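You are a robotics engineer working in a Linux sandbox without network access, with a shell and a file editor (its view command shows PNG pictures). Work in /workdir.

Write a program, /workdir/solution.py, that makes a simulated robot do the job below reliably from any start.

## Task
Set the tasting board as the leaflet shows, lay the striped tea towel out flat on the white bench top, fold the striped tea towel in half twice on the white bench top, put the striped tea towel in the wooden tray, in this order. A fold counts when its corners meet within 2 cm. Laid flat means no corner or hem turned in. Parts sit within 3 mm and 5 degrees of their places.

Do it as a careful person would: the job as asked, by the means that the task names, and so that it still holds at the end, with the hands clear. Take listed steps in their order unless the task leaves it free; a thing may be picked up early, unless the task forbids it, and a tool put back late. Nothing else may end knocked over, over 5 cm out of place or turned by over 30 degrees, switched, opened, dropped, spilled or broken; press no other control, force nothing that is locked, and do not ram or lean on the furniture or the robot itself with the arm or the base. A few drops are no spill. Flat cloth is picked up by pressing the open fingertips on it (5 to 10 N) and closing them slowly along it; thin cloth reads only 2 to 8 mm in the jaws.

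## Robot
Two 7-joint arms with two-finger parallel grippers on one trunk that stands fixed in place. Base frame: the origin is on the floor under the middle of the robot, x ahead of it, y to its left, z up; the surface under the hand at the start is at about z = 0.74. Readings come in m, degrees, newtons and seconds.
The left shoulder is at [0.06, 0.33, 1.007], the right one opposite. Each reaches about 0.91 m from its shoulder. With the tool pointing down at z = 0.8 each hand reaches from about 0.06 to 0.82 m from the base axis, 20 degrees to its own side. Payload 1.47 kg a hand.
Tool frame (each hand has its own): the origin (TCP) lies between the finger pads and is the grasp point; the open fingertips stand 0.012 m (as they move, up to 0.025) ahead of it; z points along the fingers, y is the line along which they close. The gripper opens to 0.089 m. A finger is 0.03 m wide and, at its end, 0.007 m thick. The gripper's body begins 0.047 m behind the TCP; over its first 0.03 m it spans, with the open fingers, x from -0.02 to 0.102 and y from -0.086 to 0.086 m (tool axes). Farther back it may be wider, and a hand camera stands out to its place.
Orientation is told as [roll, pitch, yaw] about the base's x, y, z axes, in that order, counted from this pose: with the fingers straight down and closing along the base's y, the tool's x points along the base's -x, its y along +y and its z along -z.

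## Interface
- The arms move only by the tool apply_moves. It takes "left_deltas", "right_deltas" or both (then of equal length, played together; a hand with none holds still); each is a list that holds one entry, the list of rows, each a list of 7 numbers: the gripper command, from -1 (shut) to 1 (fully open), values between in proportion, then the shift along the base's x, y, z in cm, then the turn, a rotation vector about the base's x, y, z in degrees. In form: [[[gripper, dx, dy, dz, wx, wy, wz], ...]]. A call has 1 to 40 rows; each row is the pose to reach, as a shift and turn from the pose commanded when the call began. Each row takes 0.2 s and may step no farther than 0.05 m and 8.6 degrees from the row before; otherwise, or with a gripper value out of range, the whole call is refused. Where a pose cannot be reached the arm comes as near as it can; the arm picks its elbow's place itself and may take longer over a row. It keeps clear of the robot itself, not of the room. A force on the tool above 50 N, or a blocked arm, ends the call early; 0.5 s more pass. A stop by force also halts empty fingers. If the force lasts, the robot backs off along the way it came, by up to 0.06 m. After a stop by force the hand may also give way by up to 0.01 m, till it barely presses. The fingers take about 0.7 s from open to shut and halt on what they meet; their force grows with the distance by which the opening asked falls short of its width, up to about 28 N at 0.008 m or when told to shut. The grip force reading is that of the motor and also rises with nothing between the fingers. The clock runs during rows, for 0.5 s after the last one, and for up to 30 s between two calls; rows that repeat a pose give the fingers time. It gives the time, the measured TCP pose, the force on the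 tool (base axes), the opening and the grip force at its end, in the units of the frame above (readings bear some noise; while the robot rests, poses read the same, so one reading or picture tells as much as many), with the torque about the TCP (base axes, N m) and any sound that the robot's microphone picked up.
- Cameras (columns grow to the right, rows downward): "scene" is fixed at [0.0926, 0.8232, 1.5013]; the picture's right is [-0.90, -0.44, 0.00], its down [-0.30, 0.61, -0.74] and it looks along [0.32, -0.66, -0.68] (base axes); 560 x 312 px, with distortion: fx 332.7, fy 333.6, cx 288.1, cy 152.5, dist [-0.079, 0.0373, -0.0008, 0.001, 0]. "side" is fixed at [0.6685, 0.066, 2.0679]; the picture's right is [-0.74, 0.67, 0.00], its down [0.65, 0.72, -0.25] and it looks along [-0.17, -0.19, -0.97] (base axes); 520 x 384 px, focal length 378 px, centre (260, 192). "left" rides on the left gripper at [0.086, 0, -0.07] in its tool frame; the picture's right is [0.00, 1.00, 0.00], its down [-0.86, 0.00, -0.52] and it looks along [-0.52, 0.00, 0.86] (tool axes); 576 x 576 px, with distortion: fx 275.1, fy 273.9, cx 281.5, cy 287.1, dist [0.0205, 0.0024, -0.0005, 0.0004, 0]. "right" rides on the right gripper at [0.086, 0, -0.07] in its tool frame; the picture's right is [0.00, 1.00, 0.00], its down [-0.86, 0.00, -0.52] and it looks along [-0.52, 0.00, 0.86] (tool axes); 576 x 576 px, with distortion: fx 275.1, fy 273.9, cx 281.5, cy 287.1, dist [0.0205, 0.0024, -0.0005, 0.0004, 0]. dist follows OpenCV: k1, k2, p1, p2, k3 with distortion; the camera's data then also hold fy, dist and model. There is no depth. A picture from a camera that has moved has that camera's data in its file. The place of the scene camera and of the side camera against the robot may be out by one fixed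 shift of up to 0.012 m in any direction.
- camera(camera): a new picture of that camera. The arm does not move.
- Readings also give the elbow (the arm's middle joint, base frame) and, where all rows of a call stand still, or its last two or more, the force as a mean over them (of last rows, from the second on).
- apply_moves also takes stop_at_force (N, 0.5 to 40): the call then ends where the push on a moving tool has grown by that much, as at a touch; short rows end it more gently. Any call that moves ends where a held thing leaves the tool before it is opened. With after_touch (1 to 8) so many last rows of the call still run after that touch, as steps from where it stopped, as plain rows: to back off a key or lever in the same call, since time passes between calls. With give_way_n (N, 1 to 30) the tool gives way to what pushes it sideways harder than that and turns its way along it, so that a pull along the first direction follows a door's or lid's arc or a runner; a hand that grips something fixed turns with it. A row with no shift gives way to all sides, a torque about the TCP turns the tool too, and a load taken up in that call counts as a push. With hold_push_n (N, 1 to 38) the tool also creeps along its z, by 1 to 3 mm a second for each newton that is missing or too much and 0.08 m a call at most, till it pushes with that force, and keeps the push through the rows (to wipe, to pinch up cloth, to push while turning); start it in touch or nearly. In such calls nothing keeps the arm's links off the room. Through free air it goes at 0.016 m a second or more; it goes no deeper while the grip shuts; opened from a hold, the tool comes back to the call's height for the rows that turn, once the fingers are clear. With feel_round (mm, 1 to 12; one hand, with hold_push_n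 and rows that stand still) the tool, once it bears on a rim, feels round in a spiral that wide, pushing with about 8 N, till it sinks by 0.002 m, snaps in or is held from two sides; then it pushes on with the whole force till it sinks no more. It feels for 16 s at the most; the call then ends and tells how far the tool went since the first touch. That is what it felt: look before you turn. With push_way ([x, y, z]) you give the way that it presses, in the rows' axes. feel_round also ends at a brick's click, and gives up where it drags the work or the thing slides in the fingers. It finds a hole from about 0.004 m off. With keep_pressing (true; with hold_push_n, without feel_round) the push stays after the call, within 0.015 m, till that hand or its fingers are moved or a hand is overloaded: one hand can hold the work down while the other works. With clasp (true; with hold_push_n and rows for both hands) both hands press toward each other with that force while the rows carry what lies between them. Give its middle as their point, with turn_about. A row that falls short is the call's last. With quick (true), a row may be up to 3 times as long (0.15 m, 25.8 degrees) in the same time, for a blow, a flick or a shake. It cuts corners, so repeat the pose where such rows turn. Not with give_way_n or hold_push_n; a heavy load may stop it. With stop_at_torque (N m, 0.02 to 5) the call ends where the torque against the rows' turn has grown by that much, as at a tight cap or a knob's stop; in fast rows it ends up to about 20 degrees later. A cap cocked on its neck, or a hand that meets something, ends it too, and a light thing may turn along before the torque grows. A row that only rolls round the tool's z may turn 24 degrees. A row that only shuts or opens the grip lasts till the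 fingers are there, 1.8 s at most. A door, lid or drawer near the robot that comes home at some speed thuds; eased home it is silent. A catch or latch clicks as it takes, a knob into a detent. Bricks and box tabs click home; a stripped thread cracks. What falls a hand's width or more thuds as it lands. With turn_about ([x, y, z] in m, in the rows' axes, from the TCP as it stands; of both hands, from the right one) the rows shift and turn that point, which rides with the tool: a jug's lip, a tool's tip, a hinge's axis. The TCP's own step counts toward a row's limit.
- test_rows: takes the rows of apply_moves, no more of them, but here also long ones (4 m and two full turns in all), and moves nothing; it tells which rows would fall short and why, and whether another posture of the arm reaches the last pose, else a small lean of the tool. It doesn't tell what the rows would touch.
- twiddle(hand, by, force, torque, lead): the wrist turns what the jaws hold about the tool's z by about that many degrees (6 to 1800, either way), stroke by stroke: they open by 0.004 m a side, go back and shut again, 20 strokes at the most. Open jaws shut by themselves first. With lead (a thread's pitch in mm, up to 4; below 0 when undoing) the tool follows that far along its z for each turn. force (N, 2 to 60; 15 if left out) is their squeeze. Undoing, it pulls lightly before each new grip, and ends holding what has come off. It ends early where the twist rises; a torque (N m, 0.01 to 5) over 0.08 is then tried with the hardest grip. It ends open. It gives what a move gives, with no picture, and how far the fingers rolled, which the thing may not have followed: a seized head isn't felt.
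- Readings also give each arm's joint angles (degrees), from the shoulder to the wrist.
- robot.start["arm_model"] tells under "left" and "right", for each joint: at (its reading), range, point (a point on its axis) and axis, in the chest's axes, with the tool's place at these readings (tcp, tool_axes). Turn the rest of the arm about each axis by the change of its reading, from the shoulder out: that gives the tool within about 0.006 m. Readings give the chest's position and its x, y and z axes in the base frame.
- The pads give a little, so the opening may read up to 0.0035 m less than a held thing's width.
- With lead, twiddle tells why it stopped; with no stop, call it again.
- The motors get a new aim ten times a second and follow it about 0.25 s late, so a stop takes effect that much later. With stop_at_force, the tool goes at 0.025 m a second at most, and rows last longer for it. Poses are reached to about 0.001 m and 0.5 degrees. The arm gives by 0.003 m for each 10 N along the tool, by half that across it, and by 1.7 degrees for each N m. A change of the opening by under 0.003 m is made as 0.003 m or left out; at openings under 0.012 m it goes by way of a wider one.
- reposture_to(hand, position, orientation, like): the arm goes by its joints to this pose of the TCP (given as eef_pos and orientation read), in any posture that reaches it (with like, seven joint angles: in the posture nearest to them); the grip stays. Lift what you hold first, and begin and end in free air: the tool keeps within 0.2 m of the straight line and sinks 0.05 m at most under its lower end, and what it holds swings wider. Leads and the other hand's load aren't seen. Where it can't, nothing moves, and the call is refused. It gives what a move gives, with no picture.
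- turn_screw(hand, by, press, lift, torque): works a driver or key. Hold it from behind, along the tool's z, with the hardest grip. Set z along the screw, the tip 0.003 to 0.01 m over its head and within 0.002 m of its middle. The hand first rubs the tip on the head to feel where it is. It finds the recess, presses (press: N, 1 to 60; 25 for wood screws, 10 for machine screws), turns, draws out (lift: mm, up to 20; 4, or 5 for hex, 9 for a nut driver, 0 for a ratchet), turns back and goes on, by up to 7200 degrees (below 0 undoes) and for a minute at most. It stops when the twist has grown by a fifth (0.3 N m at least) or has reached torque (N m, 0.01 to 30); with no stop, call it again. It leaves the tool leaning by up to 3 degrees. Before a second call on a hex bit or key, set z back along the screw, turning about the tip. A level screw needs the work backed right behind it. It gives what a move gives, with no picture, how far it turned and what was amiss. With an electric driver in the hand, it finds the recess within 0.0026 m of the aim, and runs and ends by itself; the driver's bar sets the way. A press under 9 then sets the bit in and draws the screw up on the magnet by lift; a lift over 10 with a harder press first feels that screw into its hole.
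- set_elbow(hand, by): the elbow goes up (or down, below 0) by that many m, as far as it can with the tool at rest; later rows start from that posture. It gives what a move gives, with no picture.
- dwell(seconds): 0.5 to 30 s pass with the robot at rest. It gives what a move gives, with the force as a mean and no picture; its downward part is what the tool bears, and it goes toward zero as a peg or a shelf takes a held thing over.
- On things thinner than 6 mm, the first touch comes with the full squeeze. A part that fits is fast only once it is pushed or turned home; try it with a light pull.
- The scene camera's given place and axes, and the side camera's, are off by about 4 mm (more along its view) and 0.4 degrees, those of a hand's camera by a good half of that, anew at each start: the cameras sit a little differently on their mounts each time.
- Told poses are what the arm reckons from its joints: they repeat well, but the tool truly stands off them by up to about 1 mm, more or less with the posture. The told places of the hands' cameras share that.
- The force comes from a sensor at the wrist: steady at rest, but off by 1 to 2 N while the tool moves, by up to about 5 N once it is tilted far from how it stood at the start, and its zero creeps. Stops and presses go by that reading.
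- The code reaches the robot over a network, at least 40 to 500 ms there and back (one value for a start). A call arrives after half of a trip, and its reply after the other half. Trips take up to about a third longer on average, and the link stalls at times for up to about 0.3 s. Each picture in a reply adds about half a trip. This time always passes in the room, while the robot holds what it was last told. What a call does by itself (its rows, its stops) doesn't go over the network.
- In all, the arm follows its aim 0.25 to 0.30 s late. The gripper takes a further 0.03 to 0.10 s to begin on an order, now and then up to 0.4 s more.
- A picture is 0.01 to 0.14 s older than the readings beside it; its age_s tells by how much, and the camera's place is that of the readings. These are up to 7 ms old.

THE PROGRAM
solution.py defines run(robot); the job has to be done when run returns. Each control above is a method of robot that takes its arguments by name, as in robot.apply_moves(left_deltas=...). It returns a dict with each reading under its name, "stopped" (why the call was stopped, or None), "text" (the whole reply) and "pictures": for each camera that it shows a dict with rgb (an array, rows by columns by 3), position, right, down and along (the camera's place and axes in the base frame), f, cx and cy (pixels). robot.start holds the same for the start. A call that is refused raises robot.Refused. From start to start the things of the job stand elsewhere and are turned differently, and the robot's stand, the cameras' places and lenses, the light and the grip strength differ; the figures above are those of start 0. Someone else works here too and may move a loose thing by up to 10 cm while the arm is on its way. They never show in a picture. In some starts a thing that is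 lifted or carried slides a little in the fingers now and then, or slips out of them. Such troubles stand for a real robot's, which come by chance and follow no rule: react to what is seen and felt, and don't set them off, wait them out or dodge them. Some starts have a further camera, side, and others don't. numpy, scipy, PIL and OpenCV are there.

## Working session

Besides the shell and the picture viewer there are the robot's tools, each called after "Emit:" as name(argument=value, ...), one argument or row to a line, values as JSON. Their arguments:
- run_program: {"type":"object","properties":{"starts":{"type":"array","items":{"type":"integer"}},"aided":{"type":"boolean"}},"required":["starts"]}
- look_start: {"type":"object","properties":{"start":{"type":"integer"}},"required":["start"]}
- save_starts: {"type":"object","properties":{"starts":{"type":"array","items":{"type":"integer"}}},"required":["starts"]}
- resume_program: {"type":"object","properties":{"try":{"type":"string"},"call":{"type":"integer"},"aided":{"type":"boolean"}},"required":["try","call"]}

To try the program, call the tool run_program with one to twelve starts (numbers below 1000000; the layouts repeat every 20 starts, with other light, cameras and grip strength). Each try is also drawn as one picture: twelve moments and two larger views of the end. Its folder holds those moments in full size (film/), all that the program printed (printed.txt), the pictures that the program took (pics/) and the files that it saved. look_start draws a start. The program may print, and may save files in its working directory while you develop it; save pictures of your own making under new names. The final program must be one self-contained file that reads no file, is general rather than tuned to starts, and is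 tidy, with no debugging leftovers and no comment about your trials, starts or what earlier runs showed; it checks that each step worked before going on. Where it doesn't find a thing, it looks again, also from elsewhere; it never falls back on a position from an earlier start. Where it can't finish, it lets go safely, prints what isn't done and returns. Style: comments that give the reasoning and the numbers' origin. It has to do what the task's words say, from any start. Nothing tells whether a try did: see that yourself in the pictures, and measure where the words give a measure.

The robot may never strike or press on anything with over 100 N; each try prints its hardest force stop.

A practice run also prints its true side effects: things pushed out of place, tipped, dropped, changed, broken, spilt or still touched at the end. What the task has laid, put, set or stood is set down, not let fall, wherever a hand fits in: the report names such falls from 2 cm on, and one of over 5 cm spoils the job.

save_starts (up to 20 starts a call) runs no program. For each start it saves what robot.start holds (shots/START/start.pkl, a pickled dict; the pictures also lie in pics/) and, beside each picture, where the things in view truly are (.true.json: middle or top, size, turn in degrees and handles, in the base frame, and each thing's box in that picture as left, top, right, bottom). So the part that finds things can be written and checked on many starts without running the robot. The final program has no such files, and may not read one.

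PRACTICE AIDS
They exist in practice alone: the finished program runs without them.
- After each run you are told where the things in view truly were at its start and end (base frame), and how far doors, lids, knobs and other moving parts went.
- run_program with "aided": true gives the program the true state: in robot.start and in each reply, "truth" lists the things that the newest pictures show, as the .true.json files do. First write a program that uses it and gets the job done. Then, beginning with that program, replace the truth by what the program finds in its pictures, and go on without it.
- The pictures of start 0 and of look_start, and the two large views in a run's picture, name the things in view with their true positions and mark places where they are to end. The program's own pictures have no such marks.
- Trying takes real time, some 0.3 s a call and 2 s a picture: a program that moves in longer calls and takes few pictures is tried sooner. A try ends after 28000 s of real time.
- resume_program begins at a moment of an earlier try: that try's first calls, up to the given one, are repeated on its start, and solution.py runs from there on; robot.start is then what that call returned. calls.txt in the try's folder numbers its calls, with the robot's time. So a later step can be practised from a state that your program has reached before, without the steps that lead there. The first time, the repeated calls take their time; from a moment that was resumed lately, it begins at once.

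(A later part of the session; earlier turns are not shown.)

```bash
cd /workdir && ls && wc -l src/*.py dev/*.py && cat mk.sh && cat src/10_motion.py
```

```text
__pycache__
dev
mk.sh
pics
runs
shots
solution.py
src
start0
v
   263 src/10_motion.py
   131 src/20_camera.py
   216 src/30_room.py
   106 src/35_bench.py
   331 src/40_board.py
    94 src/50_towel_see.py
   167 src/60_cloth.py
   273 src/70_towel.py
    97 src/80_fold.py
     1 dev/_bench.py
     8 dev/b1.py
     9 dev/b2.py
    87 dev/base0.py
    38 dev/dbg.py
    55 dev/draw.py
    11 dev/f1.py
    17 dev/f2.py
    23 dev/fa.py
    37 dev/kin.py
    11 dev/lay.py
    19 dev/ld.py
    73 dev/mock.py
    19 dev/mont.py
    14 dev/ov.py
    13 dev/pin.py
    13 dev/r1.py
    22 dev/r2.py
    38 dev/r3.py
    50 dev/r4.py
    20 dev/r5.py
    15 dev/t2.py
    18 dev/t3.py
    13 dev/t4.py
    41 dev/t5.py
    10 dev/t6.py
    21 dev/t_edge.py
    16 dev/t_m.py
    26 dev/t_room.py
    12 dev/t_sw.py
    11 dev/t_tips.py
    20 dev/t_tray.py
    22 dev/t_turn.py
    16 dev/vw.py
    12 dev/x1.py
     7 dev/x2.py
   115 dev/x3.py
   129 dev/x4.py
    44 dev/x5.py
    42 dev/x6.py
    27 dev/x7.py
    35 dev/x8.py
    68 dev/x_common.py
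   114 dev/xc.py
    16 dev/zc.py
  3106 total
#!/bin/bash
cd /workdir; cat src/[1-8]*.py dev/dbg.py "$@" > solution.py; python3 -m py_compile solution.py
from collections import namedtuple

import numpy as np
import cv2
from scipy.optimize import least_squares
from scipy.spatial.transform import Rotation

HANDS = ("left", "right")
SHOULDER = {"left": np.array([0.06, 0.33]), "right": np.array([0.06, -0.33])}
TOOL_DOWN = np.diag([-1.0, 1.0, -1.0])   # tool axes (columns) at orientation 0, 0, 0
FULL_GAP = 0.089
NEAREST, FARTHEST = 0.14, 0.618          # stretch() with the elbow well inside its limits
AROUND = np.array([(np.cos(a), np.sin(a)) for a in np.radians(range(0, 360, 5))])


class Failed(Exception):
    """A step that could not be done, even after its retries."""


def unit(v):
    v = np.asarray(v, float)
    return v / max(np.linalg.norm(v), 1e-9)


def heading(v):
    return np.degrees(np.arctan2(v[1], v[0]))


def direction(degrees):
    return np.array([np.cos(np.radians(degrees)), np.sin(np.radians(degrees))])


def left_of(v):
    return np.array([-v[1], v[0]])


def wrap(degrees):
    return (degrees + 180.0) % 360.0 - 180.0


def dist(a, b):
    return float(np.linalg.norm(np.asarray(a, float) - b))


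class Pose:
    """A hand's place, yaw, lean and opening.

    The yaw is not wrapped, so that it also says which way round the wrist turns. The lean is
    a level vector: the way in which the fingertips swing out of the vertical, in degrees.
    """

    def __init__(self, xy, z, yaw, lean=(0.0, 0.0), gap=FULL_GAP):
        self.xy = np.array(xy[:2], float)
        self.z, self.yaw, self.gap = float(z), float(yaw), float(gap)
        self.lean = np.array(lean, float)

    def but(self, **changes):
        fields = dict(xy=self.xy, z=self.z, yaw=self.yaw, lean=self.lean, gap=self.gap)
        return Pose(**{**fields, **changes})

    def toward(self, other, t):
        return Pose(*(a + t * (b - a) for a, b in zip(self._fields(), other._fields())))

    def _fields(self):
        return self.xy, self.z, self.yaw, self.lean, self.gap

    @property
    def pos(self):
        return np.array([*self.xy, self.z])

    @property
    def rot(self):
        tilt = Rotation.from_rotvec([self.lean[1], -self.lean[0], 0.0], degrees=True)
        return tilt * Rotation.from_euler("z", self.yaw, degrees=True)

    @property
    def axes(self):
        return self.rot.as_matrix() @ TOOL_DOWN


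def mid_yaw(hand, xy):
    """The yaw at which the last joint is mid-range: the camera side faces away from the shoulder."""
    return 180.0 + heading(np.asarray(xy[:2]) - SHOULDER[hand])


def wind(hand, xy, yaw):
    """The same yaw, wound so that the last joint has it within its range."""
    return mid_yaw(hand, xy) + wrap(yaw - mid_yaw(hand, xy))


def hand_balls(hand, pose):
    """Balls (x, y, z, radius) that cover a hand, its wrist and the near part of its forearm."""
    jaw = pose.gap / 2
    # In tool axes, from the gripper's data and from side views of one hand by the other.
    balls = [(0.093, 0, -0.085, 0.022), (0.06, 0, -0.11, 0.014),      # camera and stalk
             (-0.04, 0, -0.105, 0.026),                               # box on the back
             (0, 0, -0.18, 0.045), (0, 0, -0.25, 0.055)]              # wrist
    for side in (1, -1):
        balls += [(0, side * (jaw + 0.005), 0.003, 0.018), (0, side * (jaw + 0.012), -0.035, 0.02),
                  (0, side * (jaw + 0.027), -0.07, 0.018),            # finger and knuckle
                  (0, side * 0.028, -0.076, 0.03), (0, side * 0.018, -0.13, 0.04)]   # body
    balls = np.array(balls)
    balls[:, :3] = pose.pos + balls[:, :3] @ pose.axes.T
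    # The forearm comes from the shoulder's side and passes the wrist on its right.
    back = np.append(unit(SHOULDER[hand] - balls[4, :2]), 0.0)
    right, up = np.append(left_of(back), 0.0), np.array([0.0, 0.0, 1.0])
    arm = [balls[4, :3] + b * back + r * right + u * up
           for b, r, u in ((0.076, 0, 0), (0.076, 0.05, 0), (0.16, 0.04, 0.04), (0.24, 0, 0.07))]
    return np.vstack([balls, np.column_stack([arm, np.full(len(arm), 0.052)])])


def room_between(left, right):
    """The narrowest gap between the two hands at these poses."""
    a, b = hand_balls("left", left), hand_balls("right", right)
    return (np.linalg.norm(a[:, None, :3] - b[:, :3], axis=2) - a[:, None, 3] - b[:, 3]).min()


def stretch(hand, pose):
    """How far the wrist's bend is from the shoulder; 0.645 m at most for a straight arm."""
    wrist = pose.pos - 0.247 * pose.axes[:, 2]
    return np.linalg.norm(wrist - np.append(SHOULDER[hand], 1.007)) - 0.076


def hand_points(pose):
    """Points on those parts of a hand that come nearest to things on the bench."""
    jaw, tip = pose.gap / 2, fingertip(pose.gap)
    finger = ((0.0, tip), (0.007, tip), (0.012, 0.0), (0.02, -0.02), (0.03, -0.035), (0.042, -0.047))
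    points = [(x, side * (jaw + out), z) for out, z in finger
              for x in (-0.015, 0.0, 0.015) for side in (1, -1)]
    points += [(x, y, -0.06) for x in (-0.03, 0.03, 0.06, 0.085, 0.11) for y in (-0.025, 0.0, 0.025)]
    points += [(x, y, z) for x, y in 0.065 * AROUND[::6] for z in (-0.085, -0.2)]
    return pose.pos + np.array(points) @ pose.axes.T


def fingertip(gap):
    """How far the fingertips stand ahead of the TCP: 12 mm when open, 25 mm when near shut."""
    return np.interp(gap, (0.03, 0.05, 0.07, FULL_GAP), (0.025, 0.024, 0.02, 0.012))


def in_reach(hand, pose, way=None):
    """The pose, leaned as little as will bring its wrist within the arm's range."""
    outward = unit(pose.xy - SHOULDER[hand])
    way = outward if way is None else np.asarray(way, float)
    if stretch(hand, pose) < NEAREST:
        way = -outward
    for degrees in range(0, 71, 2):
        leaned = pose.but(lean=pose.lean + degrees * way)
        if NEAREST <= stretch(hand, leaned) <= FARTHEST:
            break
    return leaned


class Arms:
    """Absolute moves on top of the robot's relative rows."""

    def __init__(self, robot):
        self.robot = robot
        self.reply = robot.start
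        self.mount = {h: np.zeros(6) for h in HANDS}
        self.pose = {h: self.measured(h) for h in HANDS}

    def measured(self, hand):
        pos = self.reply[hand + "_eef_pos"]
        rot = Rotation.from_euler("xyz", self.reply[hand + "_orientation"], degrees=True)
        fingers = rot.apply([0.0, 0.0, -1.0])
        lean = unit(fingers[:2]) * np.degrees(np.arccos(np.clip(-fingers[2], -1, 1)))
        yaw = (Pose(pos, 0, 0, lean).rot.inv() * rot).as_euler("xyz", degrees=True)[2]
        # The last joint's reading tells the winding; the two arms count it in mirrored senses.
        joint = self.reply[hand + "_joint angles"][6] * (1 if hand == "left" else -1)
        near = mid_yaw(hand, pos) + joint
        return Pose(pos, pos[2], near + wrap(yaw - near), lean, self.gap(hand))

    def gap(self, hand):
        return self.reply[hand + "_finger_gap"]

    def force(self, hand):
        return np.array(self.reply.get(hand + "_mean force") or self.reply[hand + "_force"])

    def _rows(self, paths):
        args = {}
        for hand, path in paths.items():
            start, rows, last = self.pose[hand], [], np.zeros(3)
            for pose in path:
                turn = (pose.rot * start.rot.inv()).as_rotvec(degrees=True)
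                other = turn - 360.0 * unit(turn)   # the same turn, told the long way round
                last = turn if dist(turn, last) <= dist(other, last) else other
                grip = np.clip(2 * pose.gap / FULL_GAP - 1, -1, 1)
                rows.append([float(v) for v in (grip, *(100 * (pose.pos - start.pos)), *last)])
            args[hand + "_deltas"] = [rows]
        return args

    def play(self, paths, **options):
        """Plays one pose a row for each hand. True if every hand got to its last pose."""
        count = len(next(iter(paths.values())))
        for first in range(0, count, 40):
            part = {h: p[first:first + 40] for h, p in paths.items()}
            self.reply = self.robot.apply_moves(**self._rows(part), **options)
            arrived = self.reply["stopped"] is None
            for hand, path in part.items():
                want, got = path[-1], self.measured(hand)
                # The hand trails its aim by up to 3 mm as a call ends; more means that the
                # robot has dropped the aim, and its rows then count from where the hand is.
                off = (dist(want.pos, got.pos) > 0.005
                       or (want.rot * got.rot.inv()).magnitude() > np.radians(3))
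                if off or self.reply["stopped"] or "hold_push_n" in options:
                    want = got.but(gap=want.gap)
                self.pose[hand] = want
                arrived = arrived and not off
            if not arrived:
                return False
        return True

    def trace(self, ways, step=0.04, turn=8.0, rest=0):
        """Rows through each hand's waypoints, the hands in step, easing in and out."""
        ways = {h: [self.pose[h]] + (w if isinstance(w, list) else [w]) for h, w in ways.items()}
        legs = len(next(iter(ways.values()))) - 1
        cost = [max(max(dist(w[i].pos, w[i + 1].pos) / step,
                        (abs(w[i].yaw - w[i + 1].yaw) + dist(w[i].lean, w[i + 1].lean)) / turn,
                        1e-3) for w in ways.values()) for i in range(legs)]
        marks = np.concatenate([[0.0], np.cumsum(cost)])
        count = int(np.ceil(marks[-1])) + (1 if marks[-1] > 0.5 else 0)
        speed = np.ones(count)
        speed[[0, -1]] = 0.5
        stations = np.interp(np.cumsum(speed) / speed.sum() * marks[-1], marks, range(legs + 1))
        paths = {}
        for hand, w in ways.items():
            legs_at = np.minimum(stations.astype(int), legs - 1)
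            path = [w[i].toward(w[i + 1], s - i).but(gap=w[i + 1].gap)
                    for i, s in zip(legs_at, stations)]
            paths[hand] = path + [path[-1]] * rest
        return paths

    def move(self, ways, step=0.045, turn=8.0, rest=0, **options):
        """Follows the waypoints, unless that would bring the two hands together."""
        paths = self.trace(ways, step, turn, rest)
        count = len(next(iter(paths.values())))
        poses = {h: paths.get(h, [self.pose[h]] * count) for h in HANDS}
        room = min(map(room_between, poses["left"], poses["right"]))
        if room < min(-0.005, room_between(self.pose["left"], self.pose["right"]) - 0.002):
            raise Failed("the hands would meet")
        return self.play(paths, **options)

    def grip(self, gaps):
        """Moves the fingers alone; such a row lasts till they are there."""
        self.play({h: [self.pose[h].but(gap=gap)] * 2 for h, gap in gaps.items()})

    def elbow_is_out(self, hand):
        """With the elbow swung far out, the first joint meets its stop on inward reaches."""
        return abs(self.reply[hand + "_joint angles"][2]) > 40

    def repose(self, hand, joints):
        """Keeps the hand's pose, in the posture nearest to these joint angles."""
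        try:
            self.reply = self.robot.reposture_to(hand=hand, position=self.reply[hand + "_eef_pos"],
                                                 orientation=self.reply[hand + "_orientation"], like=joints)
        except self.robot.Refused:
            return   # nothing has moved, and the present posture mostly serves too
        self.pose[hand] = self.measured(hand)

    def picture(self, hand):
        pic = self.robot.camera(camera=hand)["pictures"][hand]
        pic = {**pic, **{k: np.array(pic[k], float) for k in ("position", "right", "down", "along")}}
        return {**remounted(pic, self.mount[hand]), "gap": self.gap(hand)}
```

```bash
cd /workdir && cat src/60_cloth.py
```

```text
# ---------------------------------------------------------------------------- holding cloth

TOUCH_Z = 0.7665      # the TCP's height with nearly shut fingertips on a layer of cloth
HANG_Z = 1.18         # the towel's length hangs free from here
HOLDING = 0.0013      # empty jaws read less, a doubled layer 0.002 or more
PINCH_GAP = 0.048     # a narrower strip is too stiff to buckle up between the fingers
OTHER = {"left": "right", "right": "left"}
PARKED = {"left": Pose((0.33, 0.55), 1.02, 200), "right": Pose((0.36, -0.6), 1.02, 160)}
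PARKED_JOINTS = [-40, -15, 0, 125, 0, 72, 0]   # the elbow straight above the line of the arm


class Slipped(Failed):
    """The cloth is not in every hand that should have it."""


class Line:
    """Two hands on a line, with their fingers closing across it.

    The heading points from the right hand to the left; flips: each hand's yaw against it.
    """

    def __init__(self, middle, heading, span, flips):
        self.middle, self.heading, self.span, self.flips = np.array(middle), heading, span, flips

    @classmethod
    def through(cls, poses, flips):
        left, right = poses["left"].xy, poses["right"].xy
        return cls((left + right) / 2, wrap(heading(left - right) - 90.0) + 90.0, dist(left, right), flips)

    def but(self, **changes):
        return Line(**{**vars(self), **changes})

    def holding(self, z):
        """Shut hands, leaned as little as reach and the room between them call for."""
        way = direction(self.heading)
        for splay in range(0, 31, 5):
            poses = {}
            for hand, side in zip(HANDS, (1, -1)):
                xy = self.middle + side * self.span / 2 * way
                lean = splay * unit(0.7 * unit(xy - SHOULDER[hand]) - side * way)
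                yaw = within_turn(hand, xy, self.heading + self.flips[hand])
                poses[hand] = in_reach(hand, Pose(xy, z, yaw, lean, 0.0))
            if room_between(*poses.values()) > 0.012:
                break
        return poses


def within_turn(hand, xy, yaw):
    """The nearest yaw that keeps the last joint (175 degrees each way) off its stops."""
    return np.clip(yaw, mid_yaw(hand, xy) - 162, mid_yaw(hand, xy) + 162)


class ClothHands:
    """Pinching, lifting and laying cloth."""

    def __init__(self, bench):
        self.bench, self.arms = bench, bench.arms

    @property
    def holders(self):
        return [h for h in HANDS if self.arms.pose[h].gap == 0.0 and self.arms.gap(h) >= HOLDING]

    def pinch_choices(self, hand, spot, yaws, gap=PINCH_GAP):
        """The poses that can pinch a spot, each with its cost; the best yaws come first.

        The hand may pitch, but not roll: that would lift one finger off the cloth.
        """
        choices = []
        for rank, yaw in enumerate(yaws):
            for pitch in (0, 7, -7, 14, -14, 21, -21, 28, -28):
                pose = Pose(spot, TOUCH_Z + 0.0002 * abs(pitch), wind(hand, spot, yaw), pitch * direction(yaw), gap)
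                if (pose.yaw == within_turn(hand, spot, pose.yaw) and spot[0] > self.bench.edge + 0.012
                        and NEAREST < stretch(hand, pose) < FARTHEST + 0.012
                        and self.bench.clearance(hand_points(pose)) > 0.003):
                    choices.append((abs(pitch) + 4 * rank, pose))
        return sorted(choices, key=lambda c: c[0])

    def plan(self, choices):
        """The cheapest poses that leave room between the hands; None if there are none."""
        both = [choices.get(h, [(0.0, self.arms.pose[h])])[:30] for h in HANDS]
        for _, left, right in sorted(((a + b, l, r) for a, l in both[0] for b, r in both[1]),
                                     key=lambda plan: plan[0]):
            if room_between(left, right) > 0.015:
                return {h: p for h, p in zip(HANDS, (left, right)) if h in choices}
        return None

    def approach(self, poses):
        """Each hand turns to its yaw while it is still well apart from the other one."""
        goals = {**self.arms.pose, **poses}
        for hand in sorted(poses, reverse=True):
            away = 0.06 * unit(goals[hand].xy - goals[OTHER[hand]].xy)
            self.bench.travel({hand: poses[hand].but(xy=poses[hand].xy + away, z=0.9)})
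        if not self.arms.move({h: [p.but(z=0.85), p.but(z=p.z + 0.012)] for h, p in poses.items()},
                              step=0.025, rest=1):
            raise Failed("a hand did not get to the cloth")

    def pinch(self, poses):
        self.approach(poses)
        self.gather(poses)

    def gather(self, poses, push=7):
        """Presses the open fingertips on the cloth and shuts them slowly along it."""
        for _ in range(3):
            # The fingers are only told a row at a time if the rows differ in place, too.
            shares = (1, 1, 1, 1, 0.85, 0.7, 0.55, 0.4, 0.25, 0, 0, 0)
            self.arms.play({h: [self.arms.pose[h].but(gap=poses[h].gap * share,
                                                      xy=self.arms.pose[h].xy + (0.0002 * (k % 2) * (k > 3), 0))
                                for k, share in enumerate(shares)] for h in poses}, hold_push_n=push)
            log('pinched',*[self.arms.gap(h) for h in poses])
            poses = {h: p.but(gap=p.gap + 0.008) for h, p in poses.items() if h not in self.holders}
            if not poses:
                return
            self.arms.move({h: p.but(z=p.z + 0.012, gap=0.0) for h, p in poses.items()})
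            self.arms.grip({h: p.gap for h, p in poses.items()})
        raise Slipped("the cloth could not be pinched")

    def follow(self, stations, step=0.03, rest=0, **options):
        """Takes the holding hands through these poses; raises Slipped if one is empty then."""
        self.arms.move({h: [s[h] for s in stations] for h in stations[0]}, step, 7.0, rest, **options)
        if any(h not in self.holders for h in stations[0]):
            log('SLIPPED',*[self.arms.gap(h) for h in stations[0]])
            raise Slipped("the cloth slipped from the fingers")

    def clear(self, poses):
        """These poses, each raised till the hand could open there without touching anything."""
        poses = dict(poses)
        for hand in poses:
            while self.bench.clearance(hand_points(poses[hand].but(gap=0.045))) < 0.006:
                poses[hand] = poses[hand].but(z=poses[hand].z + 0.005)
        return poses

    def raised(self, hands, by):
        return {h: in_reach(h, self.arms.pose[h].but(z=self.arms.pose[h].z + by)) for h in hands}

    def release(self, hands, gap=0.045):
        self.arms.grip({h: gap for h in hands})
        self.arms.move(self.raised(hands, 0.04), step=0.02)

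    def sliding_pose(self, hand, spots, shift):
        """Fingertips on the first of these spots from which they can go on freely; or None."""
        for xy in spots:
            ends = [in_reach(hand, Pose(at, TOUCH_Z, mid_yaw(hand, xy), gap=0.03)) for at in (xy, xy + shift)]
            pose = max(ends, key=lambda p: np.linalg.norm(p.lean))
            lowest = hand_points(pose)[:, 2].min()
            pose = pose.but(xy=xy - 0.02 * pose.axes[:2, 2], z=pose.z + BENCH_Z - lowest - 0.004)
            if all(self.bench.clearance(hand_points(pose) + (*(t * shift), 0.0)) > 0.008 for t in (0, 0.5, 1)):
                return pose
        return None

    def slide(self, poses, shift):
        """Presses the fingertips on flat cloth and draws it along the bench."""
        self.approach(poses)
        self.arms.play({h: [self.arms.pose[h].but(xy=self.arms.pose[h].xy + t * shift)
                            for t in (0, 0, 0, *np.linspace(0, 1, 10), 1)] for h in poses}, hold_push_n=4)
        self.arms.move(self.raised(poses, 0.04), step=0.02)

    def park(self, hand):
        """Takes an empty hand out of the other one's way and view."""
        pose = self.arms.pose[hand]
        if dist(pose.xy, PARKED[hand].xy) > 0.01:
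            away = 0.07 * unit(pose.xy - self.arms.pose[OTHER[hand]].xy)
            self.bench.travel({hand: pose.but(xy=pose.xy + away, z=max(pose.z, 0.92))})
            self.bench.travel({hand: PARKED[hand]})
        if self.arms.elbow_is_out(hand):
            self.arms.repose(hand, PARKED_JOINTS)
```

```bash
cd /workdir && cat src/80_fold.py && cat dev/r4.py
```

```text
# ---------------------------------------------------------------------------- folding the towel

class TowelFolder:
    def __init__(self, spreader):
        self.spreader, self.bench = spreader, spreader.bench
        self.arms, self.hands = spreader.arms, spreader.hands

    def measure_flat(self, middle):
        """The flat towel's corners, from three sides; that also tells the right camera's mount."""
        self.arms.mount["right"] = np.zeros(6)
        views = []
        for yaw, z in ((90, 1.13), (180, 1.08), (270, 1.13)):
            view = self.spreader.see("right", middle, z, yaw)
            corners = view.rectangle().corners
            views.append((view.plan.pic, np.array(sorted(corners, key=lambda c: heading(c - middle)))))
            log('view',view.whole,view.rectangle().size)
        self.arms.mount["right"], corners = fit_mount(views, BENCH_Z + 0.002)
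        log('mount',self.arms.mount['right']); dcorners(self,corners)
        return corners

    def plan_line(self, line, gap):
        way = direction(line.heading)
        spots = dict(zip(HANDS, (line.middle + line.span / 2 * way, line.middle - line.span / 2 * way)))
        poses = self.hands.plan({h: self.hands.pinch_choices(h, xy, [line.heading + line.flips[h]], gap)
                                 for h, xy in spots.items()})
        if not poses:
            raise Failed("the towel's middle is out of reach")
        return poses

    def lay_folded(self, holding, end, way, length, drag, floor=BENCH_Z):
        """Lays down what hangs by its fold, drawing it this way till the hands are at the end."""
        low = TOUCH_Z + floor - BENCH_Z + PAR['low']
        track = ((length + drag + 0.03, length), (length + drag - 0.03, length - 0.045), (0.035, 0.03), (0.0, 0.0))
        stations = [holding(end - back * way, low + up) for back, up in track]
        self.hands.follow(stations[:1], step=0.025, rest=4); dhang(self)
        self.hands.follow(stations[1:], step=0.02); dhang(self)
        self.hands.release(list(stations[0]), PAR['open'])

    def fold_first(self, corners):
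        """Pinches both long edges at their middles and lifts: the halves fall together."""
        near_right, far_right, far_left, near_left = corners
        left, right = (near_left + far_left) / 2, (near_right + far_right) / 2
        line = Line((left + right) / 2, heading(left - right), dist(left, right) - 2 * FROM_ACROSS, dict.fromkeys(HANDS, 0.0))
        self.hands.pinch(self.plan_line(line, PAR['gap1']))
        self.hands.follow([line.holding(0.82), line.holding(0.985)], step=0.025, rest=1)
        line = line.but(heading=150.0)
        way = direction(line.heading + 90.0)
        self.lay_folded(lambda xy, z: line.but(middle=xy).holding(z), self.spreader.origin + (0.18, 0.21) + 0.085 * way, way, 0.197, 0.0)

    def fold_second(self, shape):
        along = shape.axes[0] * np.sign(shape.axes[0, 0])
        middle = shape.xy + PAR['off2'] * left_of(along)
        line = Line(middle, heading(along), shape.size[0] - 2 * FROM_ACROSS, {"left": 180.0, "right": 0.0})
        poses = self.plan_line(line, PAR['gap2'])
        self.hands.approach(poses)
        self.arms.move({"left": poses["left"].but(z=0.81)})
        self.hands.gather({"right": poses["right"]}, PAR['push2']); dhang(self)
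        self.hands.follow([{"right": poses["right"].but(z=TOUCH_Z + PAR['up'], gap=0.0)}], step=0.01, rest=1); dhang(self); snap(self.arms,'ridge',('left',))
        left = poses["left"].but(gap=PAR['gapl'])
        self.arms.move({"left": left.but(z=left.z + 0.008)}, step=0.015, rest=1)
        if PAR['lmode']=='press':
            self.hands.gather({"left": left}, PAR['push2'])
        else:
            self.arms.play({"left": [left.but(gap=left.gap * s, z=left.z + 0.003, xy=left.xy + (0.0002 * (k % 2), 0)) for k, s in enumerate((1, 0.85, 0.7, 0.55, 0.4, 0.25, 0, 0, 0))]})
            log('shut',self.arms.gap('left'))
        dhang(self); snap(self.arms,'held',HANDS)
        self.hands.follow([line.holding(0.82), line.holding(0.935)], step=0.02, rest=1)
        way = direction(-30)
        self.lay_folded(lambda xy, z: line.but(middle=xy, heading=60.0).holding(z), self.spreader.origin + (0.19, 0.2) + 0.065 * way, way, 0.147, 0.0)
        return way

    def carry(self, shape, way):
        """Takes the folded towel by its spine, which lies this way, and draws it into the tray."""
        out = shape.axes[0] * np.sign(shape.axes[0] @ way)
        spine = shape.xy + shape.size[0] / 2 * out
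        gap, inside = PAR['gap3'], PAR['inside']
        yaw = heading(out) - 90.0
        pose = self.hands.plan({"right": self.hands.pinch_choices("right", spine + (gap / 2 - inside) * out, [yaw], gap)})["right"]
        # The outer fingertip is on the bench, the inner one on four layers.
        pose = pose.but(lean=pose.lean - PAR['roll'] * out)
        self.hands.approach({"right": pose.but(z=pose.z + 0.002)}); snap(self.arms,'over')
        p = self.arms.pose["right"]
        shares = (1, 1, 1, 1, 1, 0.88, 0.76, 0.64, 0.52, 0.4, 0.25, 0, 0, 0)
        self.arms.play({"right": [p.but(gap=gap * s, xy=p.xy - (1 - s) * gap / 2 * out + (0.0002 * (k % 2) * (k > 3), 0)) for k, s in enumerate(shares)]}, hold_push_n=PAR['push3'])
        log('pinched',self.arms.gap('right')); snap(self.arms,'spine'); dhang(self)
        pose = self.arms.pose["right"].but(lean=(0, 0))
        tray = self.bench.tray
        across = tray.axes[0] * -np.sign(tray.axes[0, 1])
        yaw = pose.yaw + wrap(heading(across) - heading(out))
        end = tray.xy + 0.04 * across
        at = lambda back, z, lean=0: {"right": Pose(end - back * across, z, yaw, -lean * across, 0.0)}
        z = TOUCH_Z + PAR['high']
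        self.hands.follow([{"right": pose.but(xy=pose.xy + 0.01 * out, z=z)}, at(0.19, z)], step=0.02); dhang(self); snap(self.arms,'carry')
        self.hands.follow([at(0.06, z, PAR['lean']/2), at(0.0, TOUCH_Z + 0.018, PAR['lean'])], step=0.02); dhang(self)
        self.hands.release(["right"], 0.03)
def tipped(line,tip,up,way,roll):
    out={}
    for h,p in line.but(middle=tip).holding(TOUCH_Z+up).items():
        p=p.but(lean=p.lean-roll*way); p=p.but(xy=p.xy+0.025*np.sin(np.radians(roll))*way)
        out[h]=p.but(z=p.z+BENCH_Z+0.002+up-hand_points(p.but(gap=0.004))[:,2].min())
    return out
def stripe_off(A,hand,across):
    """offset (along across) of the white stripe's middle nearest to the TCP"""
    pic=A.picture(hand); pose=A.pose[hand]; tip=pose.xy+0.025*pose.axes[:2,2]
    s=np.arange(-0.022,0.0221,0.0002); prof=0
    for u in (-0.006,-0.003,0,0.003,0.006):
        P=np.column_stack([tip+np.outer(s,across)+u*left_of(across),np.full(len(s),BENCH_Z+0.005)])
        uv=project(pic,P).astype(np.float32); c=cv2.remap(pic['rgb'].astype(np.float32),uv[None,:,0],uv[None,:,1],cv2.INTER_LINEAR)[0]
        prof=prof+c[:,0]/(c[:,2]+1)/5
    k=int(0.0116/0.0002); sc=np.convolve(prof,np.ones(k)/k,'valid'); m=s[np.argmax(sc)]+0.0058
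    w=s[(prof>(prof.max()+prof.min())/2)&(abs(s-m)<0.012)]; log('stripe',hand[0],m,np.ptp(w),w.mean()); return w.mean()
def grip2(F,shape):
    A,H=F.arms,F.hands; P=PAR
    along=shape.axes[0]*np.sign(shape.axes[0,0]); gap=P['gap']
    line=Line(shape.xy+P['off']*left_of(along),heading(along),shape.size[0]-2*P['inset'],{"left":180.0,"right":0.0})
    poses=F.plan_line(line,gap); H.approach(poses); across=left_of(along)
    poses={h:p.but(xy=p.xy+(stripe_off(A,h,across)+P['side']*0.0058)*across) for h,p in poses.items()}
    A.move({h:p.but(z=p.z+0.006) for h,p in poses.items()},step=0.01,rest=1); line=Line.through(poses,line.flips)
    sh={'right':P['sr'],'left':P['sl']}
    A.play({h:[A.pose[h].but(gap=gap*s,xy=A.pose[h].xy+(0.0002*(k%2)*(k>3),0)) for k,s in enumerate(sh[h])] for h in HANDS},hold_push_n=P['push'])
    log('pinched',*[A.gap(h) for h in HANDS]); dhang(F.spreader); snap(A,'1',HANDS)
    H.follow([line.holding(0.82),line.holding(0.92)],step=0.02,rest=1)
    return line
def lay2(F,line,end,way,roll,drag,low=0.006):
    H=F.hands; L=0.118
    H.follow([tipped(line,end-(L+drag+0.01)*way,L+0.025,way,0)],step=0.025,rest=3); dhang(F.spreader)
    H.follow([tipped(line,end-b*way,u,way,r) for b,u,r in ((L+drag-0.02,L-0.02,0.15*roll),(drag+0.03,0.03,0.8*roll),(drag,low,roll),(0,low,roll))],step=0.02,rest=1); log('lay',roll,drag); dhang(F.spreader)
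def run(robot):
    S=Spy(robot); A=Arms(S); B=Bench(A); load_bench(B,BENCH_DATA); save_bench(B); A.mount['right']=np.array([-0.001,0.0004,-0.0002,-0.0018,-0.0004,0.0004])
    PAR.update(gap=0.058,off=0.0,side=1,inset=0.019,push=7,sr=(1,1,1,1,0.85,0.7,0.55,0.4,0.25,0,0,0),sl=(1,1,1,1,0.85,0.7,0.55,0.4,0.25,0,0,0)); log(PAR)
    try:
        W=TowelSpreader(B); log('TOWEL call',S.n,'origin',W.origin,'mid',W.middle)
        F=TowelFolder(W); H=W.hands
        v=W.look(); report(W,v,'f1')
        line=grip2(F,v.rectangle()).but(heading=90.0); way=direction(180); end=W.origin+(0.2,0.19)
        for k,(roll,drag) in enumerate(((0,0.0),(0,0.04),(45,0.0),(45,0.04))):
            if k: H.follow([tipped(line,end-0.07*way,0.08,way,roll/2)],step=0.025)
            lay2(F,line,end,way,roll,drag)
        snap(A,'2',HANDS)
        A.grip({h:0.02 for h in HANDS}); log('open'); dhang(W)
        A.move({h:[A.pose[h].but(xy=A.pose[h].xy+0.035*way,z=A.pose[h].z+0.02),A.pose[h].but(xy=A.pose[h].xy+0.04*way,z=A.pose[h].z+0.08)] for h in HANDS},step=0.015)
        A.move({h:A.pose[h].but(lean=(0,0),z=0.9) for h in HANDS})
        v=W.look(); report(W,v,'f2')
    except Exception as e:
        import traceback; log(traceback.format_exc())
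```

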